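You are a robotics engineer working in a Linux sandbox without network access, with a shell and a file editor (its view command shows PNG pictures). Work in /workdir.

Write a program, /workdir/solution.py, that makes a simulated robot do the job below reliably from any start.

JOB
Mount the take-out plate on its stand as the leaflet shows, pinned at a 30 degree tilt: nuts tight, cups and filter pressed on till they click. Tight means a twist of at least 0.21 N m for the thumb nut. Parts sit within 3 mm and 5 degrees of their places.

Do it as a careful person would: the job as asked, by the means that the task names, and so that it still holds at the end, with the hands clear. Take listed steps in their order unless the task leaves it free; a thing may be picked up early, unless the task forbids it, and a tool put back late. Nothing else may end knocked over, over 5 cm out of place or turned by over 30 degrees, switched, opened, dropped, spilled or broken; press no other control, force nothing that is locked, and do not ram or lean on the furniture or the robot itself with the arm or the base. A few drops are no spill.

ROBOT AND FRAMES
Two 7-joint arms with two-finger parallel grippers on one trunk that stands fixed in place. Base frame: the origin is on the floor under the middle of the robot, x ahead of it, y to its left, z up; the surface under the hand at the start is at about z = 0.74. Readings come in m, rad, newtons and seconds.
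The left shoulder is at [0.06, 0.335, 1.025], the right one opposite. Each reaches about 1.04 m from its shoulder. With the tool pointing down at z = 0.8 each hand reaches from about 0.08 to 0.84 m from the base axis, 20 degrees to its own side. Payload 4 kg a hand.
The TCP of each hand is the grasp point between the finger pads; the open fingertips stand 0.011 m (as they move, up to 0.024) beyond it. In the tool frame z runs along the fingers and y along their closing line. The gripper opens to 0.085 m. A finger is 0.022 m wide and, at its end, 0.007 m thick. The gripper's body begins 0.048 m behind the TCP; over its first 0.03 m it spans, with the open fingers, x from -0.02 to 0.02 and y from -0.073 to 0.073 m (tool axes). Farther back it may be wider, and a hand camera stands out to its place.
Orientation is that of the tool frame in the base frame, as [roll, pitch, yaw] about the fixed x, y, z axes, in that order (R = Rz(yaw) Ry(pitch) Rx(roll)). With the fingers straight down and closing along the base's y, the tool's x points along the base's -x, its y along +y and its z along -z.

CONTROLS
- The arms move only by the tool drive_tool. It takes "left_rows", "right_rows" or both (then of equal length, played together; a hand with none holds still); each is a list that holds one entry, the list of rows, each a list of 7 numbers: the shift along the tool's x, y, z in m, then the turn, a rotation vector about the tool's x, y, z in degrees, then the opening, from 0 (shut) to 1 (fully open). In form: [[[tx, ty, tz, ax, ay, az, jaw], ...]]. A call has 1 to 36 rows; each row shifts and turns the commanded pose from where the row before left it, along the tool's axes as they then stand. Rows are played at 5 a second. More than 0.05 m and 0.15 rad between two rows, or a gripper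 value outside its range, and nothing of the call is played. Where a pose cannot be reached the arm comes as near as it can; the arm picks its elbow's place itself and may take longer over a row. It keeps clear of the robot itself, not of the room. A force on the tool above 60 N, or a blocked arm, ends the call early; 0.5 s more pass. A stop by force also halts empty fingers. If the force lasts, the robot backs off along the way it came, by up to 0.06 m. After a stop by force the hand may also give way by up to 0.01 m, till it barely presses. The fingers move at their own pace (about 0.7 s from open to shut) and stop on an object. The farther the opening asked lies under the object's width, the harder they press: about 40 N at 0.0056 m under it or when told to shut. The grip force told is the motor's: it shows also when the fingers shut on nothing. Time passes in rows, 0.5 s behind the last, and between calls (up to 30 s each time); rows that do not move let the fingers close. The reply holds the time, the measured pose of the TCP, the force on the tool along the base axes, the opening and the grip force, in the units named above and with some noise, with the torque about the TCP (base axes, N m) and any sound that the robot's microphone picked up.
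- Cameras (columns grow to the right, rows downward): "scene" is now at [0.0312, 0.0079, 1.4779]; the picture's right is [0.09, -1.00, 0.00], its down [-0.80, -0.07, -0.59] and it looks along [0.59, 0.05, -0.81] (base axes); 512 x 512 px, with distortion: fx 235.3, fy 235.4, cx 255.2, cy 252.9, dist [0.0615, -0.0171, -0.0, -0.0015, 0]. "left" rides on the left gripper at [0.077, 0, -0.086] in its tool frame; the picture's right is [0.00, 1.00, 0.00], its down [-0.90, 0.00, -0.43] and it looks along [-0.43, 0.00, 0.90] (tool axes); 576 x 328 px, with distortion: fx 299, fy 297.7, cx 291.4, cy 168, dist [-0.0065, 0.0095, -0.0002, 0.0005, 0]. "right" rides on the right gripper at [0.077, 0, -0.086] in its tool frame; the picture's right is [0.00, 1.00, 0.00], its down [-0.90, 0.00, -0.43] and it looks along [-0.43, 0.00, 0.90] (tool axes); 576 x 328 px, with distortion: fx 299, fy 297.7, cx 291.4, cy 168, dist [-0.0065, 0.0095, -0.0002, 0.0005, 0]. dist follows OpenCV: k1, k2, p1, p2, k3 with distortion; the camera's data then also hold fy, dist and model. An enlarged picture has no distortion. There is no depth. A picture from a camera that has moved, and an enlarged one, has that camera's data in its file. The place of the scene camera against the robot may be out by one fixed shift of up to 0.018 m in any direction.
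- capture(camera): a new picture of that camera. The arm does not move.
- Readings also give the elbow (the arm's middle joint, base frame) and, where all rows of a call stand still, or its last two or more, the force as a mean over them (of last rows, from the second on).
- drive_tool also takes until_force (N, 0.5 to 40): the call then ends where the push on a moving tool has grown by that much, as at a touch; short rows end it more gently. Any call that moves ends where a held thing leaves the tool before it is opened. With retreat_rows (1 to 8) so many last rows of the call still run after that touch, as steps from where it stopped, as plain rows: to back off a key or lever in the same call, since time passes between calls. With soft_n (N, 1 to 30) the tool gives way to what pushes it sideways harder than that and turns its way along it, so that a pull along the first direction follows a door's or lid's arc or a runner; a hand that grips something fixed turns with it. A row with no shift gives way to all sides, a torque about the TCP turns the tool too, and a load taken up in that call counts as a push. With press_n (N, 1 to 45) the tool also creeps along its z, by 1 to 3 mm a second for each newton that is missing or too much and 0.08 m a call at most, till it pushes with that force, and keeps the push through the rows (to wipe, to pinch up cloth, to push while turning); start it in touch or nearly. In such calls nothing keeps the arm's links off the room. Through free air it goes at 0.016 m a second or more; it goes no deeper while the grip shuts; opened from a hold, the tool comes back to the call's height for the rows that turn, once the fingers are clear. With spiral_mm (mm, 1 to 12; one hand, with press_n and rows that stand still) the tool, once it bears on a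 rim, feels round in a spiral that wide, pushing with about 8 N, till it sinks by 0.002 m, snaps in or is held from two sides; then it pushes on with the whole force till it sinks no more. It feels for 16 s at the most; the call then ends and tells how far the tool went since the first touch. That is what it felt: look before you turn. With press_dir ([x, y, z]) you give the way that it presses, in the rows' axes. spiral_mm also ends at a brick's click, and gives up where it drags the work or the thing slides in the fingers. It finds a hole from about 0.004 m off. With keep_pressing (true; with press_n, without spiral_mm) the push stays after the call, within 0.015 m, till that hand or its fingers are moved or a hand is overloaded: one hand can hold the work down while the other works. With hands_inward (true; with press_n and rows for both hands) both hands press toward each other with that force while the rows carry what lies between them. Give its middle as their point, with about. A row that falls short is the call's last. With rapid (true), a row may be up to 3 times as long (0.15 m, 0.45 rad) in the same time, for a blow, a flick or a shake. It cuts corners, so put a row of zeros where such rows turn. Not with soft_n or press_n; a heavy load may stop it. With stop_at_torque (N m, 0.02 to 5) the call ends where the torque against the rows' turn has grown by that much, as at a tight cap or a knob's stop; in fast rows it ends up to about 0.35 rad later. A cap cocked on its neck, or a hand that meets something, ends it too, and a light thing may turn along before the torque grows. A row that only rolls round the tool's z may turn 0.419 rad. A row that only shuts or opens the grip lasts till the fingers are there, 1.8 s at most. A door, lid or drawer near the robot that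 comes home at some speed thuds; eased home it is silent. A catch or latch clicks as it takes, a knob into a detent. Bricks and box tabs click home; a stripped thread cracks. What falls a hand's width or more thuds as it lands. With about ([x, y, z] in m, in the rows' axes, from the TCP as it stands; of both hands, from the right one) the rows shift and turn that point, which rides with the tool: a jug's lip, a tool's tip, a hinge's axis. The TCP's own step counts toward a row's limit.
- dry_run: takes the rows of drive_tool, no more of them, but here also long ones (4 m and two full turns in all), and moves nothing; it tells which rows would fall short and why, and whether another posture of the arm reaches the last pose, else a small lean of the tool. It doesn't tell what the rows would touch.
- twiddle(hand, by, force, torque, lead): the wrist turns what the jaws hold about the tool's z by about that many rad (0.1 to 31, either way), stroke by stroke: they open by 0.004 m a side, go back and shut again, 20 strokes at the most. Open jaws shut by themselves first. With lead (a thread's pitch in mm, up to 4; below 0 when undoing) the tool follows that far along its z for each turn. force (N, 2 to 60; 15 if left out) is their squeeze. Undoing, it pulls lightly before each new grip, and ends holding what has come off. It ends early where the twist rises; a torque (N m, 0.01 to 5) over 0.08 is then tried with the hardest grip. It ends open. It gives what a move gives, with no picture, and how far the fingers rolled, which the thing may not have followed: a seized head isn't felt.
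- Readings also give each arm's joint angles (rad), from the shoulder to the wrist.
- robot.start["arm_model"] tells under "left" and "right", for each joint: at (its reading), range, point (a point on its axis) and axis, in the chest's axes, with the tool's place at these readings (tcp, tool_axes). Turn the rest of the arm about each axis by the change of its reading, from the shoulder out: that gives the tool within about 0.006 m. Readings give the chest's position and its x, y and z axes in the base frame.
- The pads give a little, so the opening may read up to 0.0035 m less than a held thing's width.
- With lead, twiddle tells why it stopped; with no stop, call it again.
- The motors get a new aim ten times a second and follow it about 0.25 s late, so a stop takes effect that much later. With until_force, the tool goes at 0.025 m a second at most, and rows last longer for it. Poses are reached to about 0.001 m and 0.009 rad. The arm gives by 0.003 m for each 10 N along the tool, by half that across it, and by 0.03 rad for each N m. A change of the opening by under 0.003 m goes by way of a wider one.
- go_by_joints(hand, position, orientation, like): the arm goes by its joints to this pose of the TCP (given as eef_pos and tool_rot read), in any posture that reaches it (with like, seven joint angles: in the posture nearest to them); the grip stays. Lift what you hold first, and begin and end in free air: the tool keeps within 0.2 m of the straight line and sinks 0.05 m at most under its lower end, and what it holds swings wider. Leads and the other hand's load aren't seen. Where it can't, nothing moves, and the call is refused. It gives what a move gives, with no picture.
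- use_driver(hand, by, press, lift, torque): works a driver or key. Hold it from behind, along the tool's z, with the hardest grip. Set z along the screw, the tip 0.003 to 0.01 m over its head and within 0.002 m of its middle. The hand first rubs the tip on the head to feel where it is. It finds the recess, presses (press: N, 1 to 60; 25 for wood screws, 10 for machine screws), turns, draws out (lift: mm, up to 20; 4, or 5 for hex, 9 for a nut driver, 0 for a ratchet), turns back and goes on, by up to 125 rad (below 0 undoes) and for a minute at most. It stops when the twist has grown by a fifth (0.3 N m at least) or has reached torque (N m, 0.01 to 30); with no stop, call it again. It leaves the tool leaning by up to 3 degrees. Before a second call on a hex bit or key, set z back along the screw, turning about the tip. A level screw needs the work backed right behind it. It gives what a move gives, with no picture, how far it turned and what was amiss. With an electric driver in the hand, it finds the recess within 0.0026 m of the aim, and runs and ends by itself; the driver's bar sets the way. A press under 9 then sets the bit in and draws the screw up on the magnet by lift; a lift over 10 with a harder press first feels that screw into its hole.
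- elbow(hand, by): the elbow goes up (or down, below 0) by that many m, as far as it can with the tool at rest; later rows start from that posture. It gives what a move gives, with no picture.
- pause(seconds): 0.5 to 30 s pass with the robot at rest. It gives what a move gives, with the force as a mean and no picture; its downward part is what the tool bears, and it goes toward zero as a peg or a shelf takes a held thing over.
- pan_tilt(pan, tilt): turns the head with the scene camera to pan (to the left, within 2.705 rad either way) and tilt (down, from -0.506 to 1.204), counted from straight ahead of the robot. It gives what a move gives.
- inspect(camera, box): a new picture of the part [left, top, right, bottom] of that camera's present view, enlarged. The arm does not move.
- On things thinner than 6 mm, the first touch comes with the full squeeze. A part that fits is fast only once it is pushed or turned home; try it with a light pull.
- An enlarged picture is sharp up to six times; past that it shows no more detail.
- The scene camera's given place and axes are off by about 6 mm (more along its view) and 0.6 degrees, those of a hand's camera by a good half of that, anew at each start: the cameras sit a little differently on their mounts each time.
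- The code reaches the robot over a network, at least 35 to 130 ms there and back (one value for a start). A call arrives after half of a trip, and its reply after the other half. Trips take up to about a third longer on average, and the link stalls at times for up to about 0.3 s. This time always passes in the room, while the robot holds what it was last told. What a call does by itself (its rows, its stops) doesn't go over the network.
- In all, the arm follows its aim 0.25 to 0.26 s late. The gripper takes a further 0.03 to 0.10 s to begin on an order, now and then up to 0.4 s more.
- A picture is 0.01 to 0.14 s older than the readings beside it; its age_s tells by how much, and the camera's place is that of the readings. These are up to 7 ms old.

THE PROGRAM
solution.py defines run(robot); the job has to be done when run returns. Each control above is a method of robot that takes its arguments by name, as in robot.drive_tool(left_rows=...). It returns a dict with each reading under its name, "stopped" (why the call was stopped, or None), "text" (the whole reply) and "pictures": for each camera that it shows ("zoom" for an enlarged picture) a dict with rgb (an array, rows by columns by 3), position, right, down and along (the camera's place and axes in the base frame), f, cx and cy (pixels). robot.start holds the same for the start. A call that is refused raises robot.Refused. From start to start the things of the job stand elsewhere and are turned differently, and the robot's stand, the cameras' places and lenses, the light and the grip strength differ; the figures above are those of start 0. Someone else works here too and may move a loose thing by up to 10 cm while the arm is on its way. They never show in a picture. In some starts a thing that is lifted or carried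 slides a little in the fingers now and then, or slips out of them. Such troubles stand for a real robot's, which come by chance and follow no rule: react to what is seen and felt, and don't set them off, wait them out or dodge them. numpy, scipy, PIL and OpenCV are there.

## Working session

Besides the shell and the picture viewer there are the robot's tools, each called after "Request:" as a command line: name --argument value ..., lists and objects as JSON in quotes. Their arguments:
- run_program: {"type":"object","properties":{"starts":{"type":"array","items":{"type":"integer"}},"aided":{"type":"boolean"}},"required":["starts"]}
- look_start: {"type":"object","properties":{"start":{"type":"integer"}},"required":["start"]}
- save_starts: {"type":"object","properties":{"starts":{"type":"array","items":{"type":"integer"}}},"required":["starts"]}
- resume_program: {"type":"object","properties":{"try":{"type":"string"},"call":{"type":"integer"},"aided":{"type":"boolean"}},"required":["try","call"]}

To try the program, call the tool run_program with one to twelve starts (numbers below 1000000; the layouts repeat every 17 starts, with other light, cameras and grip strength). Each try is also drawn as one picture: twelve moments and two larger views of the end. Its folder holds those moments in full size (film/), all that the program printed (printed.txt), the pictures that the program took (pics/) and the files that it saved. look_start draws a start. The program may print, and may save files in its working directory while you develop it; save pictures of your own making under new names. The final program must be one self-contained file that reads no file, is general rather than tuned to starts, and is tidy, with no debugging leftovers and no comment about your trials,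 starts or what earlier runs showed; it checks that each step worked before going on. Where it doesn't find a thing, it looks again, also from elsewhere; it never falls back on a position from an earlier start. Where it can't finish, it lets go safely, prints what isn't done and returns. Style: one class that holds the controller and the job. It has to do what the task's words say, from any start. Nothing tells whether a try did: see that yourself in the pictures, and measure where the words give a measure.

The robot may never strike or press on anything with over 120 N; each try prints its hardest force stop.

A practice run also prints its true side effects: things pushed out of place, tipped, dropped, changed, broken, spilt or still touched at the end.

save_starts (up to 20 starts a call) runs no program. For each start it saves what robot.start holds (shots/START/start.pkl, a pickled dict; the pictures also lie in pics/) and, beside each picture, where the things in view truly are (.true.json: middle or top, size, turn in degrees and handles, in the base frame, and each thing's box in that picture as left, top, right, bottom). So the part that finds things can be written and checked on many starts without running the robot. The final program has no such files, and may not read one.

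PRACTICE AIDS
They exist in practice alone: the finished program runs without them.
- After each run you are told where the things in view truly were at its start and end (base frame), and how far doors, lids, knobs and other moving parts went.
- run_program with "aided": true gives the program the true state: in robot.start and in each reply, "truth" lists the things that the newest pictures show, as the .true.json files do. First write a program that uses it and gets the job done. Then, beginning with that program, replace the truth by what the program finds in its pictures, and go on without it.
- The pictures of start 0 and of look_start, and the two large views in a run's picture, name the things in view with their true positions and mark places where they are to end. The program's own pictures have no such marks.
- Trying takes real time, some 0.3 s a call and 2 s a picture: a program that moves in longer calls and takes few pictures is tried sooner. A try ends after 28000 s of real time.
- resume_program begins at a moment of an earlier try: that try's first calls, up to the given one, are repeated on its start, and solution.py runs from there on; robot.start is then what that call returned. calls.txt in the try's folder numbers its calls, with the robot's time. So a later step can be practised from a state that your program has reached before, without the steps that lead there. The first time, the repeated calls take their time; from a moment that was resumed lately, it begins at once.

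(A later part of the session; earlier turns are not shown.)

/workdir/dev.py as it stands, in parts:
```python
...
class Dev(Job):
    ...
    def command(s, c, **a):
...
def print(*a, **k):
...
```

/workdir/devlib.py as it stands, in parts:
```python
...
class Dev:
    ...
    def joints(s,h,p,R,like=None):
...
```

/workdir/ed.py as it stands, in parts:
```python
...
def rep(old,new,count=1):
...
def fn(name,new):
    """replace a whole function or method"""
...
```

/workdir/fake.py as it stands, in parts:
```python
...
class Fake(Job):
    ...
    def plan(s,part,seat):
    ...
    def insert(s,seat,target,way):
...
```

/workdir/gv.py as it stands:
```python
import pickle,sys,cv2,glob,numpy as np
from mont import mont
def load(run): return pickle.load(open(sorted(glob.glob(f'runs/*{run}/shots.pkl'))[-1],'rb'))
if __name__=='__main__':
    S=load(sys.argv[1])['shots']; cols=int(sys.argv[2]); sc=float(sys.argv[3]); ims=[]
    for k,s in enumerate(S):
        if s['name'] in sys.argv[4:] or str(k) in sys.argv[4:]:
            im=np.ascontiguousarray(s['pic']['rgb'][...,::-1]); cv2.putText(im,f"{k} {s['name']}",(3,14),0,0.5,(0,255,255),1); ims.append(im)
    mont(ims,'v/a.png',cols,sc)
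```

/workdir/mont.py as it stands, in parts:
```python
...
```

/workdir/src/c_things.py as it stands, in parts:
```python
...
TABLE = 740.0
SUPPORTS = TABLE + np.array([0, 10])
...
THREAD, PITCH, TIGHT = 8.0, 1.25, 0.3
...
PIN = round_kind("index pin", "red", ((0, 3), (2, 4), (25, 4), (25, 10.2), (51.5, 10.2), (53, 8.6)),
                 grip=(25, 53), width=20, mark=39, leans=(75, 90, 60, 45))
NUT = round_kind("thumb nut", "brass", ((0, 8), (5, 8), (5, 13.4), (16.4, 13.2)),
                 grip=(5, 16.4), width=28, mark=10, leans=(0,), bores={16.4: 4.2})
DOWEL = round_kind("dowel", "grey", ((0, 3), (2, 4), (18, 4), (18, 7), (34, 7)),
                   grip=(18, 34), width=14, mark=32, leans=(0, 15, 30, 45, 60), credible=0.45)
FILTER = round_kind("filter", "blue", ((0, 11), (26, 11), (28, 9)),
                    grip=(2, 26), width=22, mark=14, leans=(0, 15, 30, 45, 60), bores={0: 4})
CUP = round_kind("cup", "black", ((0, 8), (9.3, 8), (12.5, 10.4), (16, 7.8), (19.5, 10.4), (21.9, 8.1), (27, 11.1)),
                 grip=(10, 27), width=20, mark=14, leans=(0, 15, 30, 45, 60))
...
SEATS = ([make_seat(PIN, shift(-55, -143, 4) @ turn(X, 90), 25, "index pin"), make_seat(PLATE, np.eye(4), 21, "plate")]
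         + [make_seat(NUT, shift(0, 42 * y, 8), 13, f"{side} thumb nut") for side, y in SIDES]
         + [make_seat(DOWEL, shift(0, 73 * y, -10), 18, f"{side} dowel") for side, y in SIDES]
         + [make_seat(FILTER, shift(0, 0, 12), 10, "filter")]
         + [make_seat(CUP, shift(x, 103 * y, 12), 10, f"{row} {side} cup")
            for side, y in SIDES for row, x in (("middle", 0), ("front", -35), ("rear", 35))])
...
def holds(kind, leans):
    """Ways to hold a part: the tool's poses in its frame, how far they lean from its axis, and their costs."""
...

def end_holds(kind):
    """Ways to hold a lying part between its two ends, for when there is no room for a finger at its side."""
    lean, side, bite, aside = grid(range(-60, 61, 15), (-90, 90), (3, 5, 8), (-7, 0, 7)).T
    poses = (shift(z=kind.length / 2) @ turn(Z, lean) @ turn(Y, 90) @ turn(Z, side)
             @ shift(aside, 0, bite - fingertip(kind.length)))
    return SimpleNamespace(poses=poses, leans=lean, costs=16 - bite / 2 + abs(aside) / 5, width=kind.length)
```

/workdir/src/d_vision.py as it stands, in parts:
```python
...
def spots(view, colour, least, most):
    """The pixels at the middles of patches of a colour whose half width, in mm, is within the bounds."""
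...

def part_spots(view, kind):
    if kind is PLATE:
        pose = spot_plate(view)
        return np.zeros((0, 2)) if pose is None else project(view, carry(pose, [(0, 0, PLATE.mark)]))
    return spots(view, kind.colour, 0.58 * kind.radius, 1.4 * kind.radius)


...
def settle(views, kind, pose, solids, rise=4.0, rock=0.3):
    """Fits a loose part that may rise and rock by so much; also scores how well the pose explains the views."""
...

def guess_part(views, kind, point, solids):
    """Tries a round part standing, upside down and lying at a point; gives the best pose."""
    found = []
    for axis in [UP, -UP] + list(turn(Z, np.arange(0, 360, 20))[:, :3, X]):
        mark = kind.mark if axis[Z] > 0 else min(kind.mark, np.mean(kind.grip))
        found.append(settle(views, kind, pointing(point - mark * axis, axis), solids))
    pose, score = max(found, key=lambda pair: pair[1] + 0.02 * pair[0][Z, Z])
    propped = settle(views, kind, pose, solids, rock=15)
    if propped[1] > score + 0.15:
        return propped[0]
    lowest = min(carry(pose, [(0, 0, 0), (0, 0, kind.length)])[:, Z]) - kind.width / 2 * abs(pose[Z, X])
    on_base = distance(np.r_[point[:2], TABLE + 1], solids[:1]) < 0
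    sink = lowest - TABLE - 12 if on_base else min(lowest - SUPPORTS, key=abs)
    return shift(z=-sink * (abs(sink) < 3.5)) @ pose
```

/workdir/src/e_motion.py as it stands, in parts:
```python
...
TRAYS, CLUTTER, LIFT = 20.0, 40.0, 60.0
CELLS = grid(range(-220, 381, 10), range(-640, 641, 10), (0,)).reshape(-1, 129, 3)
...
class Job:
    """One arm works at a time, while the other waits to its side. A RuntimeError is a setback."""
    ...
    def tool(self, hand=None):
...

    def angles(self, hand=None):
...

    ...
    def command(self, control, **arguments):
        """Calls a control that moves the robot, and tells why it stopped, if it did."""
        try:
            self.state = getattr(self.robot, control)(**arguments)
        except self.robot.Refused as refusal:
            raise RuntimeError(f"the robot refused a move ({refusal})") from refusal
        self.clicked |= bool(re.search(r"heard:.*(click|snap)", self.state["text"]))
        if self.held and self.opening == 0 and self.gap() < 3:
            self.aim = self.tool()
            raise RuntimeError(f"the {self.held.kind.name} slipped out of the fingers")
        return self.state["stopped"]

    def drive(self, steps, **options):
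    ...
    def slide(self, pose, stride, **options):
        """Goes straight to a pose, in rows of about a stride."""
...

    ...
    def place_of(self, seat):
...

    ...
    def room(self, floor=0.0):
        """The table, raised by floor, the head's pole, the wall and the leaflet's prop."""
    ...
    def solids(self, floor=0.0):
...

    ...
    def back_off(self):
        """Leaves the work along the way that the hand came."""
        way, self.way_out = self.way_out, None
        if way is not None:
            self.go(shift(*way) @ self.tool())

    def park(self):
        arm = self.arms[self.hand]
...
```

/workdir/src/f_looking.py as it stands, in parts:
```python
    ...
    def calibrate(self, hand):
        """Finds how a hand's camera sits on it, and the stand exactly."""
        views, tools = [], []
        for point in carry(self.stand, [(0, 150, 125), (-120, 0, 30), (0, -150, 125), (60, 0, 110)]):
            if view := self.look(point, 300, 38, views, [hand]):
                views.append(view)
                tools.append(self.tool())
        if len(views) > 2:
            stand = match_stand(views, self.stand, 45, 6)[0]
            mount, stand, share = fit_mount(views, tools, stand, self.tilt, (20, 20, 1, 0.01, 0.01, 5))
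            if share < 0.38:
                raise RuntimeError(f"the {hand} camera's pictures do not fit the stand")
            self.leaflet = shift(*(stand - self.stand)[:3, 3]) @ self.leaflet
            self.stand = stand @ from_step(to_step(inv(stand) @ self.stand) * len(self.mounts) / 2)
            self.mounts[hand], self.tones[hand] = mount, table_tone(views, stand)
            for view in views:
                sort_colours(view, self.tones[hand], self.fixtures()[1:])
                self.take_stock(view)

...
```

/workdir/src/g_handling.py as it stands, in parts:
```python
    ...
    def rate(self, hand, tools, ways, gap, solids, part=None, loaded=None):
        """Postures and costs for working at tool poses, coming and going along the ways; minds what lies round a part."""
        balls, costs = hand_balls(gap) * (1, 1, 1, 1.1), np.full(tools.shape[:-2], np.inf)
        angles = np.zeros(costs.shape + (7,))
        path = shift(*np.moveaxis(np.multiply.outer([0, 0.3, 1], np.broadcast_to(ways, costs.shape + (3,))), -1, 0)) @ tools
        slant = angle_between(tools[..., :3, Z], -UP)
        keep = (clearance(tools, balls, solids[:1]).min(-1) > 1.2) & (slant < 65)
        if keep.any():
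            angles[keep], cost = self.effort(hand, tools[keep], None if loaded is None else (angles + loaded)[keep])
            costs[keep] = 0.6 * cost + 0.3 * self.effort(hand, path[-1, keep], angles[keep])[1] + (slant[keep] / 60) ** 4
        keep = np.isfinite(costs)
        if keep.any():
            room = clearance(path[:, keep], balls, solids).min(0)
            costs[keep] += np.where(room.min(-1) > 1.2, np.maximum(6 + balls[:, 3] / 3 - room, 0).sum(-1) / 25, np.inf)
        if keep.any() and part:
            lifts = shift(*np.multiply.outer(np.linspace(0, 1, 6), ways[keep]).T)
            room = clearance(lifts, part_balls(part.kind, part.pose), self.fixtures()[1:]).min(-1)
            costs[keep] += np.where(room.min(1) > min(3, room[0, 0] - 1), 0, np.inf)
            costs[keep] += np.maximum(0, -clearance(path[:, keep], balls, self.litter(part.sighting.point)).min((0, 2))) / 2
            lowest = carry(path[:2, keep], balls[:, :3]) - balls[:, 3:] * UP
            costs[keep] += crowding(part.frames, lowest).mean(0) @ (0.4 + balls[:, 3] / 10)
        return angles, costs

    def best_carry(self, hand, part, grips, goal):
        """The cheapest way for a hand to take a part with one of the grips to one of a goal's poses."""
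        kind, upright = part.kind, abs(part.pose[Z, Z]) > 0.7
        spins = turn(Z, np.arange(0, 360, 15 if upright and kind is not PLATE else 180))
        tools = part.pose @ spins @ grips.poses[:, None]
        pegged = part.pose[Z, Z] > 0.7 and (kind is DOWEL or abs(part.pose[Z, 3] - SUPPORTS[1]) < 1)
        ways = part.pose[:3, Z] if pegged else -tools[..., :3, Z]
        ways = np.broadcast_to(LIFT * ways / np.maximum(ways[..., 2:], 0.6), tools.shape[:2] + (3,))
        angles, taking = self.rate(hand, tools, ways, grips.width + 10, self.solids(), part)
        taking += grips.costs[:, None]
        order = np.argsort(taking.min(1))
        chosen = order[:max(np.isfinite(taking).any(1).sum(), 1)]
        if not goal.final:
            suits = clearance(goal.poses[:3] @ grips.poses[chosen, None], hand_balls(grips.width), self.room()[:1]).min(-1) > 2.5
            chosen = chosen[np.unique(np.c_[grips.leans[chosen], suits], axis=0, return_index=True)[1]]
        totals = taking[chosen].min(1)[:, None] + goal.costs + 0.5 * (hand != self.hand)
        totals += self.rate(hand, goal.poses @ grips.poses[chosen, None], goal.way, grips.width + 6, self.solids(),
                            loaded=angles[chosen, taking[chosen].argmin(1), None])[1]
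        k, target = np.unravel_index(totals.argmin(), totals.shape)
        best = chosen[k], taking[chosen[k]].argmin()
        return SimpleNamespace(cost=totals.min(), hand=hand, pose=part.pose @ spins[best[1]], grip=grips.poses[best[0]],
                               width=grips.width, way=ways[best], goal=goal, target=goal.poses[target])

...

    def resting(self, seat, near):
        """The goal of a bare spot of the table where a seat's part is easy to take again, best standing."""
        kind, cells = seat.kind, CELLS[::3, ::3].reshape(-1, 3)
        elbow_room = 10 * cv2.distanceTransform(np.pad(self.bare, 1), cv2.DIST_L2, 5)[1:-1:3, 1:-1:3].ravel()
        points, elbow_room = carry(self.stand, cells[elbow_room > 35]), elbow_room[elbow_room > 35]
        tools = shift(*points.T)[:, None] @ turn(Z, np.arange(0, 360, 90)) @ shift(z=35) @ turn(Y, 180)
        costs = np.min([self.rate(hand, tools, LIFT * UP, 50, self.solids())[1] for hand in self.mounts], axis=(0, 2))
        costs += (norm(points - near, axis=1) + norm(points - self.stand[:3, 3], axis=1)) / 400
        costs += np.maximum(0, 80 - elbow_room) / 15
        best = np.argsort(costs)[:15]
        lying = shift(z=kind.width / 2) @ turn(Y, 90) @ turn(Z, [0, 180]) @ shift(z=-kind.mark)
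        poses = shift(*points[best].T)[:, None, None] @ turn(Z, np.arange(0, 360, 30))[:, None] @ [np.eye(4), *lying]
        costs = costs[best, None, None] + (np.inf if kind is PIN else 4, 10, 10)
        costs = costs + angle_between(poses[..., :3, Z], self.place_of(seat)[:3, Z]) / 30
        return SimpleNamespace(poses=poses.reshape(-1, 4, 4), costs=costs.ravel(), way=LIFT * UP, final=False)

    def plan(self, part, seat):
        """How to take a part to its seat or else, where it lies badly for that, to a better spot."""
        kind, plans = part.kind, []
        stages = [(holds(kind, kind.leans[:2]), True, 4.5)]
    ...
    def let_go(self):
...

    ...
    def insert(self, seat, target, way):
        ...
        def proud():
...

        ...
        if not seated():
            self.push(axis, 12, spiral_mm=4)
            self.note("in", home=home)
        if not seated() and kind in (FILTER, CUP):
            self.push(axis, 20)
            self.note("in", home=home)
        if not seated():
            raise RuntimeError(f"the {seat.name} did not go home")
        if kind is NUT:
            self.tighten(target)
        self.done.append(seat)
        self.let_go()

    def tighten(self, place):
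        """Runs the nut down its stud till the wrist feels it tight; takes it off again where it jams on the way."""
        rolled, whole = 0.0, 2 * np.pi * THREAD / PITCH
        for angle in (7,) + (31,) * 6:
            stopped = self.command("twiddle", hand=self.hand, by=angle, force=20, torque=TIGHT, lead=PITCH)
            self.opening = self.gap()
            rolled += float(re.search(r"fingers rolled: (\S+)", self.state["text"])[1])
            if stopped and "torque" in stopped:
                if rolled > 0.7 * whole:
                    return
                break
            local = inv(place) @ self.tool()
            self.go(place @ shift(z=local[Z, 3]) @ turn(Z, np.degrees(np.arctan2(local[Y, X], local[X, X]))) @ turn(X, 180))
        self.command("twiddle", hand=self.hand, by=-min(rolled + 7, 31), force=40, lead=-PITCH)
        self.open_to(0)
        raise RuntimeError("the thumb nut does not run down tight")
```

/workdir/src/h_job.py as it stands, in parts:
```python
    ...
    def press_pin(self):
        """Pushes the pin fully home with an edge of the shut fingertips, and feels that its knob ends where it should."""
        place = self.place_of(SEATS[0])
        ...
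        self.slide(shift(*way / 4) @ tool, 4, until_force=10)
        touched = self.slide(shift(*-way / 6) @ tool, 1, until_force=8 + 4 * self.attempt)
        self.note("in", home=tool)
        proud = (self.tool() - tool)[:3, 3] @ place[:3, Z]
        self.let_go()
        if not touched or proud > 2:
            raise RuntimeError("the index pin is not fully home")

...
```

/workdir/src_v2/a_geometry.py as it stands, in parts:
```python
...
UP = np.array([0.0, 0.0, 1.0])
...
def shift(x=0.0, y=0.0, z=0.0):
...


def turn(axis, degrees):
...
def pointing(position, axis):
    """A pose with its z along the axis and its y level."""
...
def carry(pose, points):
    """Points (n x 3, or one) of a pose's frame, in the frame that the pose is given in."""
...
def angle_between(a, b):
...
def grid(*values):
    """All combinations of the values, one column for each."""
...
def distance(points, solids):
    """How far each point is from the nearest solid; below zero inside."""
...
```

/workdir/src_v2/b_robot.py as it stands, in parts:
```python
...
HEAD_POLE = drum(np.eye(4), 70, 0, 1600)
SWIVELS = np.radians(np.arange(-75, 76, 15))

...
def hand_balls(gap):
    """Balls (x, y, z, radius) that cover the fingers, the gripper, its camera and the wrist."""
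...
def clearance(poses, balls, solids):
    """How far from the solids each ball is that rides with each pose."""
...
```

```bash
cd /workdir && cat t_plan.py; grep -E " (plan|examine cup|Setback)" runs/017_start13/log.txt | sed -e 's/  */ /g' | grep -v "score \(-\|0\.[0-4]\)" | cut -c1-130 | sed -n 14,45p
```

```text
import glob,pickle,time,sys
exec(''.join(open(f).read() for f in sorted(glob.glob('src/*.py'))))
from gv import load
np.set_printoptions(precision=1,suppress=True,linewidth=170)
K={'index pin':PIN,'thumb nut':NUT,'locating dowel':DOWEL,'vacuum filter':FILTER,'bellows cup':CUP,'take-out plate':PLATE}
for k in map(int,sys.argv[1:]):
    D=load(f'01[01]_start{k}'); j=Job(SimpleNamespace(start=D['start'])); j.stand=D['stand']; j.tilt=30; j.mounts=dict.fromkeys(HANDS,CAMERA_MOUNT)
    j.state=D['shots'][0]['state']
    t=[t for t in D['things'] if t['name']=='leaflet'][0]; j.leaflet=shift(t['centre'][0]*1e3,t['centre'][1]*1e3,740)@turn(Z,t['yaw']+90)@shift(-96)
    P=carry(j.stand,CELLS); j.bare[:]=(distance(P+5*UP,j.fixtures())>0)&(CELLS[...,0]>-215)
    for t in D['things']:
        if t['name'] in K or t['name'] in('cup board','plate rest','dowel holder'): j.bare[norm(P[...,:2]-np.array(t['centre'][:2])*1e3,axis=-1)<max(t['size'])*550]=0
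    left=[t for t in D['things'] if t['name'] in K]; print('layout',k)
    for seat in SEATS:
        T=[t for t in left if K[t['name']] is seat.kind]
        if not T: j.done.append(seat); continue
        t=T[0]; left.remove(t); kind=seat.kind; c=np.array(t['centre'])*1e3
        if kind is PLATE: pose=shift(*c)@turn(Z,t['yaw']+90)@shift(z=-11)
        else: pose=shift(*c)@turn(Z,t['yaw']+90)@turn(Y,t['tilt'])@shift(z=-kind.length/2)
        part=SimpleNamespace(kind=kind,pose=pose,frames=[],sighting=SimpleNamespace()); t0=time.time()
        try: p=j.plan(part,seat)
        except RuntimeError as e: print(seat.name,e); j.done.append(seat); continue
        tl=inv(cradle_on(j.stand,30))@p.target@p.grip
        print(f'  {seat.name:18}',t['tilt'],p.hand,round(p.cost,1),'lean',round(angle_between(p.grip[:3,2],-UP)),inv(p.grip)[:3,3],'' if p.goal.final else f'rest {carry(inv(j.stand),p.target[:3,3])} {p.target[2,2]:.0f}',f'{time.time()-t0:.1f}s'); j.done.append(seat)
#277 914s plan right final [2.2 inf] lean 15 part in tool [ 4.8 0. 34.2]
#300 958s examine cup S [101.8 244.4 23.1] tilt 0.0 score 1.19 err [-0.1 -0.4 0.5] truetilt 0 
#300 958s plan right final [4.1 inf] lean 15 part in tool [ 4.8 0. 34.2]
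#324 1005s examine cup S [182.7 291.5 9.6] tilt 90.0 score 1.02 err [ 0.4 -0.3 0. ] truetilt 90 
#324 1005s plan right rest [149.9 100.1 10. ] up 0 [ inf inf inf inf 25. inf 39.3 inf] lean 120 part in tool [-19. 0. 11.1]
#345 1049s examine cup S [139.1 110.9 9.6] tilt 90.0 score 1.10 err [-0. -0.2 0. ] truetilt 90 
#345 1049s plan right rest [153.5 16.4 10. ] up 0 [ inf inf inf inf 19.6 inf] lean 90 part in tool [18.5 0. 20.3]
#365 1086s examine cup S [141.1 19.1 9.6] tilt 90.0 score 1.05 err [-0.5 0.3 0. ] truetilt 90 
#365 1086s plan right rest [153.5 106.4 10. ] up 0 [ inf inf inf inf 19.1 inf] lean 90 part in tool [18.5 0. 20.3]
#385 1128s examine cup S [140.5 109.9 9.6] tilt 90.0 score 1.20 err [0.3 0.1 0. ] truetilt 90 
#385 1128s plan right rest [153.5 16.4 10. ] up 0 [ inf inf inf inf 19.7 inf] lean 90 part in tool [18.5 0. 20.3]
#398 1159s Setback: the front right cup is not in its place.
#405 1173s examine cup S [140.1 20.1 9.6] tilt 90.1 score 1.03 err [-0.5 -0.3 0. ] truetilt 90 
#405 1173s plan right rest [153.5 143.6 10. ] up 0 [ inf inf inf inf 19.8 inf] lean 90 part in tool [18.5 0. 20.3]
#425 1215s examine cup S [140.9 140.8 9.6] tilt 90.0 score 1.05 err [ 0.4 -0.4 0. ] truetilt 90 
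#425 1215s plan right rest [ 153.5 -193.6 10. ] up 0 [ inf inf inf inf 20.7 inf] lean 90 part in tool [18.5 0. 20.3]
#445 1260s examine cup S [ 140.6 -189.9 9.6] tilt 90.0 score 1.00 err [-0.4 -0.2 0. ] truetilt 90 
#445 1260s plan right rest [ 183.5 -283.6 10. ] up 0 [ inf inf inf inf 19.8 inf] lean 90 part in tool [18.5 0. 20.3]
#465 1302s examine cup S [ 170.7 -280.1 9.6] tilt 90.0 score 0.97 err [ 0.1 -0.3 0. ] truetilt 90 
#465 1302s plan right final [inf inf 8.9 inf] lean 45 part in tool [13.1 0. 35.4]
#489 1350s examine cup S [217.3 296.2 13.1] tilt 0.1 score 1.13 err [ 0.2 -0.4 0.5] truetilt 0 
#489 1350s plan right final [inf inf 3. inf] lean 30 part in tool [ 9.3 0. 32.3]
```

```bash
cd /workdir && cp -r src src_v3 && cat > /tmp/e.py <<'E'
import sys; sys.path.insert(0,'/workdir')
from ed import *
rep("(20, 20, 1, 0.01, 0.01, 5)","(20, 20, 0.05, 0.01, 0.01, 5)")
rep('''        if way is not None:
            self.go(shift(*way) @ self.tool())
''','''        if way is not None:
            self.aim = self.tool()
            self.slide(shift(*way) @ self.aim, 15)
''')
fn('go','''
    def go(self, pose, angles):
        """One move by the joints."""
        yaw = np.arctan2(pose[Y, X], pose[X, X])
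        rest = turn(Z, -np.degrees(yaw)) @ pose
        orientation = [np.arctan2(-rest[Y, Z], rest[Y, Y]), np.arctan2(-rest[Z, X], rest[X, X]), yaw]
        stopped = self.command("go_by_joints", hand=self.hand, position=(pose[:3, 3] / 1000).tolist(),
                               orientation=[float(a) for a in orientation], like=angles.tolist())
        self.aim = self.tool() if stopped else pose
        if stopped or norm(self.tool()[:3, 3] - pose[:3, 3]) > 10:
            raise RuntimeError(f"the arm did not arrive ({stopped})")
''')
rep('''            local = inv(place) @ self.tool()
            self.go(place @ shift(z=local[Z, 3]) @ turn(Z, np.degrees(np.arctan2(local[Y, X], local[X, X]))) @ turn(X, 180))
''','''            self.aim = self.tool()
            local = inv(place) @ self.aim
            self.slide(place @ shift(z=local[Z, 3]) @ turn(Z, np.degrees(np.arctan2(local[Y, X], local[X, X]))) @ turn(X, 180), 5)
''')
rep('''shift(*-way / 6) @ tool, 1,''','''shift(*-way / 3) @ tool, 1,''')
rep('''        proud = (self.tool() - tool)[:3, 3] @ place[:3, Z]
        self.let_go()
''','''        proud = (self.tool() - tool)[:3, 3] @ place[:3, Z]
        self.back_off()
''')
rep('''    return spots(view, kind.colour, 0.58 * kind.radius, 1.4 * kind.radius)''','''    return spots(view, kind.colour, (0.35 if kind is DOWEL else 0.58) * kind.radius, 1.4 * kind.radius)''')
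rep('''def part_spots(view, kind):
''','''def part_spots(view, kind):
    """The pixels where a part of a kind may lie; a lying dowel shows only as a thin gleam."""
''')
rep('''((0, 8), (5, 8), (5, 13.4), (16.4, 13.2)),
                 grip=(5, 16.4), width=28, mark=10, leans=(0,), bores={16.4: 4.2})''','''((0, 9), (5, 9), (6, 13.5), (17, 13.2)),
                 grip=(5, 17), width=28, mark=10, leans=(0,), bores={0: 4.2, 17: 4.2})''')
rep('''        if kind is NUT:
            self.tighten(target)
''','''        if kind is NUT and proud() < THREAD / 3:
            raise RuntimeError(f"the {seat.name} does not meet the thread")
        if kind is NUT:
            self.tighten(target)
''')
fn('guess_part','''
def underside(kind, pose):
    """The height of a round part's lowest point."""
    return min(carry(pose, [(0, 0, 0), (0, 0, kind.length)])[:, Z]) - kind.width / 2 * abs(pose[Z, X])


def guess_part(views, kind, point, solids):
    """Tries a round part standing, upside down and lying at a point; gives the best pose."""
    found = []
    for axis in [UP, -UP] + list(turn(Z, np.arange(0, 360, 20))[:, :3, X]):
        mark = kind.mark if axis[Z] > 0 else min(kind.mark, np.mean(kind.grip))
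        found.append(settle(views, kind, pointing(point - mark * axis, axis), solids))
    pose, score = max(found, key=lambda pair: pair[1] + 0.02 * pair[0][Z, Z] - max(0, TABLE - 2 - underside(kind, pair[0])) / 30)
    propped = settle(views, kind, pose, solids, rock=15)
    if propped[1] > score + 0.15:
        return propped[0]
    on_base = distance(np.r_[point[:2], TABLE + 1], solids[:1]) < 0
    sink = min(underside(kind, pose) - (np.array([TABLE + 12]) if on_base else SUPPORTS), key=abs)
    return shift(z=-sink * (abs(sink) < 3.5)) @ pose
''')
E
python /tmp/e.py && cat > t_chain.py <<'E'
import glob,pickle,time,sys
exec(''.join(open(f).read() for f in sorted(glob.glob((sys.argv[3] if len(sys.argv)>3 else 'src')+'/*.py'))))
np.set_printoptions(precision=0,suppress=True,linewidth=170)
def job(run,n):
    j=Job.__new__(Job); j.__dict__.update(pickle.load(open(f'runs/{run}/state{n}.pkl','rb')))
    j.done=[x for x in SEATS if x.name in [y.name for y in j.done]]; j.sightings=[]; return j
rng=np.random.default_rng(1); tot=[]
for run in sys.argv[1].split(','):
    for t in range(int(sys.argv[2])):
        k=[0,2,4,6,7,11][t%6]; seat=SEATS[k]; kind=seat.kind; j=job(run,20); j.done=SEATS[:k]
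        while True:
            p=np.array([rng.uniform(-190,200),rng.uniform(-400,400),0]); i=np.round((p[:2]+(220,640))/10).astype(int)
            if j.bare[i[0]-1:i[0]+2,i[1]-1:i[1]+2].all(): break
        down=t%12>=7 and t%2
        pose=j.stand@shift(*p)@(shift(z=kind.length)@turn(Y,180) if down else turn(Z,rng.uniform(0,360))@shift(z=kind.width/2)@turn(Y,90)@shift(z=-kind.mark))
        out=[]; t0=time.time()
        for n in range(8):
            j.attempt=n//4
            part=SimpleNamespace(kind=kind,pose=pointing(pose[:3,3],pose[:3,2]),frames=[],sighting=SimpleNamespace(point=pose[:3,3],failures=0))
            crowding=lambda views,points: np.zeros(points.shape[:-1])
            try: P=j.plan(part,seat)
            except RuntimeError: out.append('NONE'); n=9; break
            out.append(f"{P.cost:.0f}"+('' if P.goal.final else f"{carry(inv(j.stand),P.target[:3,3])[:2]}{'U' if P.target[2,2]>.5 else 'L'}"))
            if P.goal.final: break
            pose=P.target
        tot.append(n)
        if n>1+down: print(run,kind.name,'down' if down else '',p[:2],*out,f'{time.time()-t0:.0f}s',flush=True)
print(np.bincount(tot))
E
(OMP_NUM_THREADS=1 timeout 570 python t_chain.py 017_start13,017_start6 12 > f1.txt 2>&1 &  OMP_NUM_THREADS=1 timeout 570 python t_chain.py 017_start3,017_start16 12 > f2.txt 2>&1; wait); cat f1.txt f2.txt
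```

```text
017_start13 filter  [ -13. -293.] 19[   4. -254.]L 19[   4. -254.]L 19[   4. -254.]L 19[   4. -254.]L 19[   4. -254.]L 19[   4. -254.]L 19[   4. -254.]L 19[   4. -254.]L 7s
017_start13 thumb nut down [113.  90.] 28[ -30. -253.]L 18[ -30. -253.]L 18[ -30. -253.]L 18[ -30. -253.]L 19[ -30. -253.]L 19[ -30. -253.]L 19[ -30. -253.]L 19[ -30. -253.]L 6s
017_start13 filter down [ -11. -350.] 25[ -26. -254.]L 20[   4. -254.]L 19[   4. -254.]L 19[   4. -254.]L 19[   4. -254.]L 19[   4. -254.]L 19[   4. -254.]L 19[   4. -254.]L 8s
017_start13 cup down [ 104. -282.] 30[ -26. -254.]L 21[ -26. -254.]L 21[ -26. -254.]L 21[ -26. -254.]L 21[   4. -254.]L 21[   4. -254.]L 21[   4. -254.]L 20[   4. -254.]L 8s
017_start6 cup  [-131.  -14.] 20[152.  27.]L 19[152.  27.]L 19[152.  27.]L 19[152.  27.]L 19[152.  57.]L 19[152.  57.]L 20[152.  87.]L 20[152.  57.]L 9s
017_start6 thumb nut down [132. 308.] 29[145.  11.]L 17[149.  15.]L 17[149.  15.]L 17[149.  15.]L 17[149.  15.]L 18[150.  20.]L 17[150.  20.]L 17[150.  20.]L 7s
[9 9 0 0 0 0 0 6]
017_start3 thumb nut  [-179.  203.] 18[150. -40.]L 17[150. -40.]L 17[150. -40.]L 17[150. -40.]L 17[150. -40.]L 17[150. -40.]L 17[150. -40.]L 17[150. -40.]L 6s
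017_start3 thumb nut down [188.  13.] NONE 1s
017_start16 thumb nut down [132. 308.] NONE 1s
[10 10  1  0  0  0  0  1  0  2]
```

```bash
cd /workdir && cat > /tmp/e.py <<'E'
import sys; sys.path.insert(0,'/workdir')
from ed import *
fn('resting','''
    def resting(self, seat, near):
        """The goal of a bare spot of the table where a seat's part can be taken again from many sides, best standing."""
        kind, cells = seat.kind, CELLS[::3, ::3].reshape(-1, 3)
        elbow_room = 10 * cv2.distanceTransform(np.pad(self.bare, 1), cv2.DIST_L2, 5)[1:-1:3, 1:-1:3].ravel()
        points, elbow_room = carry(self.stand, cells[elbow_room > 35]), elbow_room[elbow_room > 35]
        spin, lean = grid(range(0, 360, 60), (-45, 45)).T
        tools = shift(*(points + 10 * UP).T)[:, None] @ turn(Z, spin) @ turn(Y, 180 - lean) @ shift(z=-25)
        costs = [self.rate(hand, tools, LIFT * UP, 40, self.solids())[1] for hand in self.mounts]
        costs = 2 * np.min(costs, axis=0, initial=9).mean(1) + np.maximum(0, 80 - elbow_room) / 15
        costs += (norm(points - near, axis=1) + norm(points - self.stand[:3, 3], axis=1)) / 400
        best = np.argsort(costs)[:15]
        lying = shift(z=kind.width / 2) @ turn(Y, 90) @ turn(Z, [0, 180]) @ shift(z=-kind.mark)
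        stances = [np.eye(4), *lying, shift(z=kind.length) @ turn(Y, 180)]
        poses = shift(*points[best].T)[:, None, None] @ turn(Z, np.arange(0, 360, 30))[:, None] @ stances
        costs = costs[best, None, None] - costs.min(initial=99) + (np.inf if kind is PIN else 7, 13, 13, 25)
        costs = costs + angle_between(poses[..., :3, Z], self.place_of(seat)[:3, Z]) / 30
        return SimpleNamespace(poses=poses.reshape(-1, 4, 4), costs=costs.ravel(), way=LIFT * UP, final=False)
''')
rep("goal.poses[:3] @","goal.poses[:4] @")
E
python /tmp/e.py; (OMP_NUM_THREADS=1 timeout 570 python t_chain.py 017_start13,017_start6,017_start9 24 > f1.txt 2>&1 &  OMP_NUM_THREADS=1 timeout 570 python t_chain.py 017_start3,017_start16,017_start12 24 > f2.txt 2>&1; wait); cat f1.txt f2.txt | cut -c1-170
```

```text
017_start13 filter  [ -13. -293.] 21[ -26. -434.]L 20[ -26. -434.]L 20[ -26. -434.]L 20[ -26. -434.]L 21[ -26. -434.]L 21[ -26. -434.]L 21[ -56. -464.]L 21[ -26. -426.]L 
017_start13 thumb nut down [113.  90.] 30[ -30. -433.]L 20[ -30. -433.]L 20[ -30. -433.]L 20[ -30. -433.]L 20[ -30. -433.]L 20[ -30. -427.]L 17[ -40. -430.]U 2 12s
017_start13 filter down [ -11. -350.] 27[ -26. -434.]L 20[ -26. -434.]L 20[ -26. -434.]L 20[ -26. -434.]L 21[ -26. -426.]L 9 11s
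017_start13 dowel  [-187.  117.] 26[  -9. -422.]L 20[ -40. -430.]U 4 6s
017_start13 thumb nut down [ 132. -268.] 30[ -30. -433.]L 20[ -30. -433.]L 20[ -30. -433.]L 20[ -30. -433.]L 20[ -30. -433.]L 20[ -30. -427.]L 17[ -40. -430.]U 2 13s
017_start13 dowel  [  80. -257.] 25[  -9. -438.]L 25[  -9. -438.]L 25[  -9. -438.]L 25[  -9. -438.]L 25[  -9. -438.]L 25[  -9. -438.]L 25[  -9. -438.]L 25[  -9. -438.]L 2
017_start6 thumb nut  [ -95. -195.] 23[ -30. -370.]L 20[ -30. -370.]L 20[ -30. -370.]L 20[ -30. -370.]L 20[ -30. -370.]L 20[ -30. -370.]L 20[ -30. -370.]L 20[ -30. -400.]
017_start6 cup  [  93. -108.] 23[ -26. -370.]L 22[ -26. -370.]L 22[ -26. -370.]L 22[ -26. -370.]L 22[ -26. -370.]L 22[ -26. -370.]L 22[ -26. -370.]L 22[ -26. -400.]L 17s
017_start6 thumb nut down [106.  78.] 29[ -30. -370.]L 20[ -30. -370.]L 20[ -30. -370.]L 20[ -30. -370.]L 20[ -30. -370.]L 20[ -30. -370.]L 20[ -30. -370.]L 20[ -30. -400
017_start6 dowel  [168. 152.] 27[ -24. -398.]L 19[ -40. -370.]U 4 7s
017_start6 filter down [-160.   -9.] 28[ -28. -363.]L 20[ -28. -363.]L 20[ -28. -363.]L 20[ -28. -363.]L 21[ -28. -363.]L 21[ -26. -400.]L 21[ -26. -370.]L 21[ -26. -370.
017_start6 cup  [-107. -294.] 22[ -26. -370.]L 22[ -26. -370.]L 22[ -26. -370.]L 22[ -26. -370.]L 22[ -26. -370.]L 22[ -26. -370.]L 22[ -26. -370.]L 22[ -26. -370.]L 17s
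017_start6 cup down [ 116. -164.] 32[ -28. -363.]L 22[ -28. -363.]L 22[ -28. -363.]L 22[ -28. -363.]L 22[ -26. -370.]L 22[ -26. -370.]L 22[ -26. -370.]L 22[ -26. -370.]L 
017_start6 cup  [138. -88.] 23[ -26. -370.]L 22[ -26. -370.]L 22[ -26. -370.]L 22[ -26. -370.]L 22[ -28. -363.]L 22[ -28. -393.]L 11 12s
017_start6 thumb nut down [-183.   -5.] 31[ -31. -365.]L 20[ -31. -365.]L 20[ -31. -365.]L 20[ -31. -365.]L 21[ -31. -425.]L 16[ -70. -490.]U 2 14s
017_start6 filter down [ -17. -233.] 26[ -26. -370.]L 20[ -26. -370.]L 20[ -26. -370.]L 20[ -26. -370.]L 21[ -26. -370.]L 21[ -26. -370.]L 21[ -26. -400.]L 21[ -26. -370.
017_start6 cup down [ 200. -190.] 32[ -28. -363.]L 22[ -28. -363.]L 22[ -28. -363.]L 22[ -28. -363.]L 22[ -28. -363.]L 22[ -28. -393.]L 12 20s
017_start9 thumb nut  [  -4. -298.] 20[-121. -405.]L 16[-130. -400.]U 2 4s
017_start9 dowel  [119.  84.] NONE 2s
017_start9 filter  [96. 81.] NONE 2s
017_start9 dowel  [-138. -363.] 26[-102. -416.]L 26[-102. -416.]L 26[-102. -416.]L 26[-102. -416.]L 26[-102. -416.]L 26[-102. -416.]L 26[-102. -416.]L 26[-102. -416.]L 22
017_start9 dowel  [-177.  -56.] 27[-102. -416.]L 26[-102. -416.]L 26[-102. -416.]L 26[-102. -416.]L 26[-102. -416.]L 26[-102. -416.]L 26[-102. -416.]L 26[-102. -416.]L 22
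017_start9 thumb nut down [ 104. -130.] NONE 2s
017_start9 dowel  [-138.  -91.] 27[-102. -416.]L 26[-102. -416.]L 26[-102. -416.]L 26[-102. -416.]L 26[-102. -416.]L 26[-102. -416.]L 26[-102. -416.]L 26[-102. -416.]L 22
[28 19  4  0  0  1  3 14  0  3]
017_start3 thumb nut  [-179.  203.] 21[ -30. -370.]L 20[ -30. -370.]L 20[ -30. -370.]L 20[ -30. -370.]L 20[ -30. -370.]L 20[ -30. -370.]L 20[ -60. -370.]L 20[ -30. -400.]
017_start3 thumb nut down [188.  13.] 43[ -40. -370.]L 27[ -30. -370.]L 20[ -30. -370.]L 20[ -30. -370.]L 20[ -30. -370.]L 20[ -30. -370.]L 20[ -30. -370.]L 20[ -30. -370
017_start3 filter down [-175.   23.] 27[ -56. -370.]L 20[ -56. -370.]L 20[ -56. -370.]L 20[ -56. -370.]L 20[ -56. -370.]L 21[ -56. -370.]L 21[ -56. -400.]L 20[ -26. -400.
017_start3 cup down [143.  74.] 28[ -26. -370.]L 20[ -26. -370.]L 20[ -26. -370.]L 20[ -26. -370.]L 21[ -26. -400.]L 21[ -26. -370.]L 21[ -26. -400.]L 21[ -26. -400.]L 20
017_start3 cup  [ -80. -228.] 21[ -28. -363.]L 20[ -28. -363.]L 20[ -28. -363.]L 20[ -28. -363.]L 21[ -58. -393.]L 21[ -58. -393.]L 21[ -58. -393.]L 21[ -28. -393.]L 18s
017_start3 thumb nut down [132. 308.] 28[ -60. -370.]L 20[ -60. -370.]L 20[ -60. -370.]L 20[ -60. -370.]L 20[ -60. -370.]L 20[ -30. -370.]L 20[ -30. -400.]L 20[ -60. -430
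017_start3 filter down [-166.  260.] 26[ -56. -370.]L 20[ -56. -370.]L 20[ -56. -370.]L 20[ -56. -370.]L 20[ -56. -400.]L 20[ -26. -400.]L 20[ -26. -400.]L 20[ -26. -400.
017_start3 cup down [  80. -257.] 28[ -26. -370.]L 20[ -26. -370.]L 20[ -26. -370.]L 20[ -26. -370.]L 21[ -26. -400.]L 21[ -26. -400.]L 21[ -26. -400.]L 21[ -26. -400.]L 
017_start16 dowel  [ 126. -127.] 29[-114. -308.]L 21[-130. -280.]U 3 6s
017_start16 cup  [119. 207.] 23[-116.  500.]L 22[-116.  500.]L 22[-116.  500.]L 22[-116.  500.]L 22[-116.  500.]L 22[-116.  500.]L 22[-116.  530.]L 14 15s
017_start16 cup  [138. -88.] 25[-118. -273.]L 21[-118. -273.]L 21[-118. -273.]L 21[-118. -273.]L 22[-116. -280.]L 12 12s
017_start16 cup  [ 106. -112.] 25[-116. -280.]L 17[-130. -280.]U 2 7s
017_start16 filter down [-72. 399.] 28[-116.  500.]L 22[-116.  500.]L 22[-116.  500.]L 22[-116.  500.]L 22[-118.  507.]L 22[-118.  507.]L 22[-118.  507.]L 23[-118.  507.]
017_start12 thumb nut  [96. 81.] 23[ -90. -280.]L 17[-100. -280.]U 2 4s
017_start12 dowel  [ 115. -199.] 27[ -72. -296.]L 26[ -72. -296.]L 26[ -72. -296.]L 26[ -72. -296.]L 27[ -72. -296.]L 27[ -72. -296.]L 27[ -72. -296.]L 27[ -72. -296.]L 2
017_start12 cup  [  33. -273.] 23[ -88. -273.]L 19[-100. -280.]U 1 7s
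017_start12 thumb nut down [  90. -179.] 44[-100. -280.]L 44[-100. -280.]L 44[-100. -280.]L 44[-100. -280.]L 45[-100. -280.]L 44[-100. -280.]L 44[-100. -280.]L 44[-100. -
017_start12 dowel  [-138. -363.] 27[ -72. -296.]L 26[ -72. -296.]L 26[ -72. -296.]L 26[ -72. -296.]L 27[ -72. -296.]L 27[ -72. -296.]L 27[ -72. -296.]L 27[ -72. -296.]L 2
017_start12 filter down [-115.   30.] 29[-116.  470.]L 23[-116.  470.]L 23[-116.  470.]L 23[-116.  470.]L 22[-116.  500.]L 23[-116.  500.]L 22[-116.  470.]L 23[-116.  470
017_start12 cup  [182. 237.] 33[-86. 470.]L 23[-86. 470.]L 23[-86. 470.]L 23[-86. 470.]L 23[-86. 470.]L 23[-86. 470.]L 23[-116.  500.]L 23[-116.  500.]L 16s
017_start12 cup down [140. 351.] 42[-100.  470.]L 42[-100.  470.]L 42[-100.  470.]L 42[-100.  470.]L 42[-130.  470.]L 42[-130.  470.]L 42[-100.  470.]L 42[-130.  500.]L 3
017_start12 dowel  [-177.  -56.] 27[ -68. -280.]L 26[ -68. -280.]L 26[ -68. -280.]L 26[ -68. -280.]L 27[ -68. -280.]L 27[ -68. -280.]L 27[ -68. -280.]L 27[ -68. -280.]L 2
017_start12 cup  [ 132. -351.] 23[ -86. -280.]L 19[-100. -280.]U 1 7s
017_start12 index pin  [186. 203.] NONE 2s
017_start12 thumb nut down [-138.  -91.] 44[-100. -280.]L 44[-100. -280.]L 44[-100. -280.]L 44[-100. -280.]L 44[-100. -280.]L 44[-100. -280.]L 45[-100. -280.]L 44[-100. -
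017_start12 dowel  [-58. 300.] 27[-68. 470.]L 27[-68. 470.]L 27[-68. 470.]L 27[-68. 470.]L 27[-68. 470.]L 27[-68. 470.]L 27[-98. 500.]L 27[-98. 500.]L 22s
017_start12 cup down [-177.  246.] 42[-130.  470.]L 42[-130.  470.]L 42[-130.  470.]L 42[-130.  470.]L 42[-130.  470.]L 42[-130.  470.]L 42[-130.  470.]L 42[-130.  470.]L
[23 20  7  0  0  1  0 20  0  1]
```

```bash
cd /workdir && cat > /tmp/e.py <<'E'
import sys; sys.path.insert(0,'/workdir')
from ed import *
fn('resting','''
    def resting(self, seat, near):
        """The goal of a bare spot of the table where a seat's part is easy to take again, best standing."""
        kind, cells = seat.kind, CELLS[::3, ::3].reshape(-1, 3)

        def ease(tools):
            return np.min([self.rate(hand, tools, LIFT * UP, kind.width + 10, self.solids())[1] for hand in self.mounts], 0)

        elbow_room = 10 * cv2.distanceTransform(np.pad(self.bare, 1), cv2.DIST_L2, 5)[1:-1:3, 1:-1:3].ravel()
        points, elbow_room = carry(self.stand, cells[elbow_room > 35]), elbow_room[elbow_room > 35]
        spots = shift(*points.T)[:, None] @ turn(Z, np.arange(0, 360, 30))
        costs = np.minimum(ease(spots[:, ::2] @ shift(z=10) @ turn(Y, 225) @ shift(z=-25)), 9).mean(1)
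        costs += (norm(points - near, axis=1) + norm(points - self.stand[:3, 3], axis=1)) / 400
        costs += np.maximum(0, 80 - elbow_room) / 15
        best = np.argsort(costs)[:15]
        poses = spots[best, :, None] @ stances(kind)
        costs = costs[best, None, None] + angle_between(poses[..., :3, Z], self.place_of(seat)[:3, Z]) / 30
        costs += (np.inf if kind is PIN else 2, 6, 6, 22)
        costs[..., 1:3] += ease(spots[best, :, None] @ lying_holds(kind)).min(-1, keepdims=True, initial=15)
        return SimpleNamespace(poses=poses.reshape(-1, 4, 4), costs=costs.ravel(), way=LIFT * UP, final=False)
''')
rep('''            suits = clearance(goal.poses[:4] @ grips.poses[chosen, None], hand_balls(grips.width), self.room()[:1]).min(-1) > 2.5
''','''            suits = workable(stances(kind) @ grips.poses[chosen, None], grips.width)
''')
rep('''def end_holds(kind):''','''def stances(kind):
    """A round part's poses on the ground: standing, lying on either side, and upside down."""
    lying = shift(z=kind.width / 2) @ turn(Y, 90) @ turn(Z, [0, 180]) @ shift(z=-kind.mark)
    return np.array([np.eye(4), *lying, shift(z=kind.length) @ turn(Y, 180)])


def workable(tools, width):
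    """Whether the hand comes from above and keeps off the ground, at tool poses over the ground."""
    balls = hand_balls(width + 10)
    lowest = (carry(tools, balls[:, :3])[..., Z] - 1.1 * balls[:, 3]).min(-1)
    return (lowest > 2) & (angle_between(tools[..., :3, Z], -UP) < STEEPEST)


def lying_holds(kind):
    """Tool poses over the ground that take a lying part so that it can be stood up or fitted."""
    grips = holds(kind, kind.leans)
    order = np.argsort(grips.costs)
    tools = stances(kind)[:3] @ grips.poses[order, None]
    suits = workable(tools, kind.width)
    useful, sides = np.nonzero(suits[:, 1:] & (suits[:, :1] | (kind is PIN)))
    return tools[useful, 1 + sides][np.unique(grips.leans[order[useful]], return_index=True)[1]]


def end_holds(kind):''')
rep("(slant < 65)","(slant < STEEPEST)")
rep("SWIVELS = ","STEEPEST = 65.0\nSWIVELS = ")
E
python /tmp/e.py; sed -i 's/j.sightings=\[\]; return j/j.sightings=[]; j.stand[2,3]=740; return j/' t_chain.py; python - <<'E'
from lab import *
for k in (PIN,NUT,DOWEL,FILTER,CUP):
    T=lying_holds(k); print(k.name,[(round(angle_between(t[:3,2],-UP)),t[2,0]>0,t[:3,3].round()) for t in T])
E
(OMP_NUM_THREADS=1 timeout 570 python t_chain.py 017_start13,017_start6,017_start9 24 > f1.txt 2>&1 &  OMP_NUM_THREADS=1 timeout 570 python t_chain.py 017_start3,017_start16,017_start12 24 > f2.txt 2>&1; wait); cat f1.txt f2.txt | cut -c1-120 | tail -30
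```

```text
index pin [(0, np.False_, array([ 0.,  0., 26.])), (15, np.False_, array([ 2.,  0., 28.])), (30, np.False_, array([11.,  0., 29.])), (45, np.False_, array([17.,  0., 27.])), (45, np.True_, array([17.,  0., 27.])), (30, np.True_, array([11.,  0., 29.])), (15, np.True_, array([ 2.,  0., 28.])), (0, np.False_, array([ 0.,  0., 28.]))]
thumb nut []
dowel [(60, np.True_, array([ 6.,  0., 24.]))]
filter [(30, np.False_, array([10.,  0., 29.])), (45, np.False_, array([16.,  0., 27.])), (60, np.True_, array([16.,  0., 24.])), (45, np.True_, array([16.,  0., 27.]))]
cup [(30, np.False_, array([12.,  0., 29.])), (45, np.False_, array([13.,  0., 27.])), (60, np.True_, array([22.,  0., 24.])), (45, np.True_, array([13.,  0., 27.]))]
017_start13 thumb nut down [113.  90.] 44[ -30. -433.]L 32[ -30. -433.]L 32[ -30. -433.]L 32[ -30. -433.]L 32[ -30. -433
017_start13 dowel  [-187.  117.] 27[-129.  148.]L 22[-160.  140.]U 4 4s
017_start13 thumb nut down [ 132. -268.] 43[ -30. -433.]L 32[ -30. -433.]L 32[ -30. -433.]L 32[ -30. -433.]L 32[ -30. -4
017_start13 dowel  [  80. -257.] 26[ -17. -407.]L 19[ -40. -430.]U 4 3s
017_start6 thumb nut  [ -95. -195.] 35[ -30. -340.]L 16[ -40. -370.]U 2 2s
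017_start6 dowel  [168. 152.] 28[ -12. -356.]L 20[ -40. -370.]U 4 4s
017_start6 thumb nut down [-183.   -5.] 46[ -40. -340.]L 43[ -30. -370.]L 32[ -30. -370.]L 32[ -30. -370.]L 32[ -30. -37
017_start9 thumb nut  [  -4. -298.] 31[-120. -370.]L 14[-130. -370.]U 2 2s
017_start9 dowel  [119.  84.] NONE 1s
017_start9 filter  [96. 81.] NONE 1s
017_start9 thumb nut down [ 104. -130.] NONE 1s
[28 31  7  0  0  0  0  3  0  3]
017_start3 thumb nut  [-179.  203.] 34[ -30. -340.]L 16[ -40. -370.]U 2 3s
017_start3 thumb nut down [188.  13.] 47[ -40. -340.]L 43[ -30. -370.]L 32[ -30. -370.]L 32[ -30. -370.]L 32[ -30. -370.
017_start16 dowel  [ 126. -127.] 27[  -8. -340.]L 20[ -40. -340.]U 3 3s
017_start12 thumb nut  [96. 81.] 36[ -90. -280.]L 15[-100. -280.]U 2 2s
017_start12 dowel  [ 115. -199.] 26[ -72. -296.]L 20[-100. -280.]U 4 3s
017_start12 cup  [  33. -273.] 20[ -88. -273.]L 16[-100. -280.]U 1 5s
017_start12 cup  [ 132. -351.] 21[ -86. -280.]L 16[-100. -280.]U 1 5s
017_start12 index pin  [186. 203.] NONE 1s
017_start12 thumb nut down [-138.  -91.] 45[-100. -280.]L 42[ -90. -280.]L 15[-100. -280.]U 2 4s
[23 34 12  1  0  0  0  1  0  1]
```

```bash
cd /workdir && python - <<'E'
from ed import *
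rep('''    grips = holds(kind, kind.leans)
    order''','''    grips = holds(kind, range(30, 91, 15))
    order''')
E
(OMP_NUM_THREADS=1 timeout 570 python t_chain.py 017_start13,017_start6,017_start9,017_start4,016_start5 24 > f1.txt 2>&1 &  OMP_NUM_THREADS=1 timeout 570 python t_chain.py 017_start3,017_start16,017_start12,017_start15,016_start2 24 > f2.txt 2>&1; wait); cat f1.txt f2.txt | cut -c1-120 | grep -v "^[^L]*L [^L]*U [0-9]* [0-9]*s"
```

```text
017_start9 dowel  [119.  84.] NONE 1s
017_start9 filter  [96. 81.] NONE 1s
017_start9 thumb nut down [ 104. -130.] NONE 1s
017_start4 filter down [ 194. -398.] 25[ -56. -370.]L 19[ -56. -370.]L 19[ -56. -370.]L 19[ -56. -370.]L 20[ -56. -370.]
017_start4 thumb nut down [   4. -370.] 29[ -60. -370.]L 18[ -60. -370.]L 18[ -60. -370.]L 18[ -60. -370.]L 19[ -60. -37
Traceback (most recent call last):
  File "/workdir/t_chain.py", line 21, in <module>
    try: P=j.plan(part,seat)
           ~~~~~~^^^^^^^^^^^
  File "<string>", line 1349, in plan
  File "<string>", line 1330, in resting
IndexError: boolean index did not match indexed array along axis 0; size of axis is 903 but size of corresponding boolea
017_start3 thumb nut down [188.  13.] 47[ -40. -340.]L 29[ -30. -340.]L 16[ -40. -370.]U 2 5s
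017_start12 index pin  [186. 203.] NONE 2s
017_start15 filter  [179. 119.] NONE 1s
017_start15 thumb nut  [170. 132.] NONE 1s
Traceback (most recent call last):
  File "/workdir/t_chain.py", line 21, in <module>
    try: P=j.plan(part,seat)
           ~~~~~~^^^^^^^^^^^
  File "<string>", line 1349, in plan
  File "<string>", line 1330, in resting
IndexError: boolean index did not match indexed array along axis 0; size of axis is 903 but size of corresponding boolea
```

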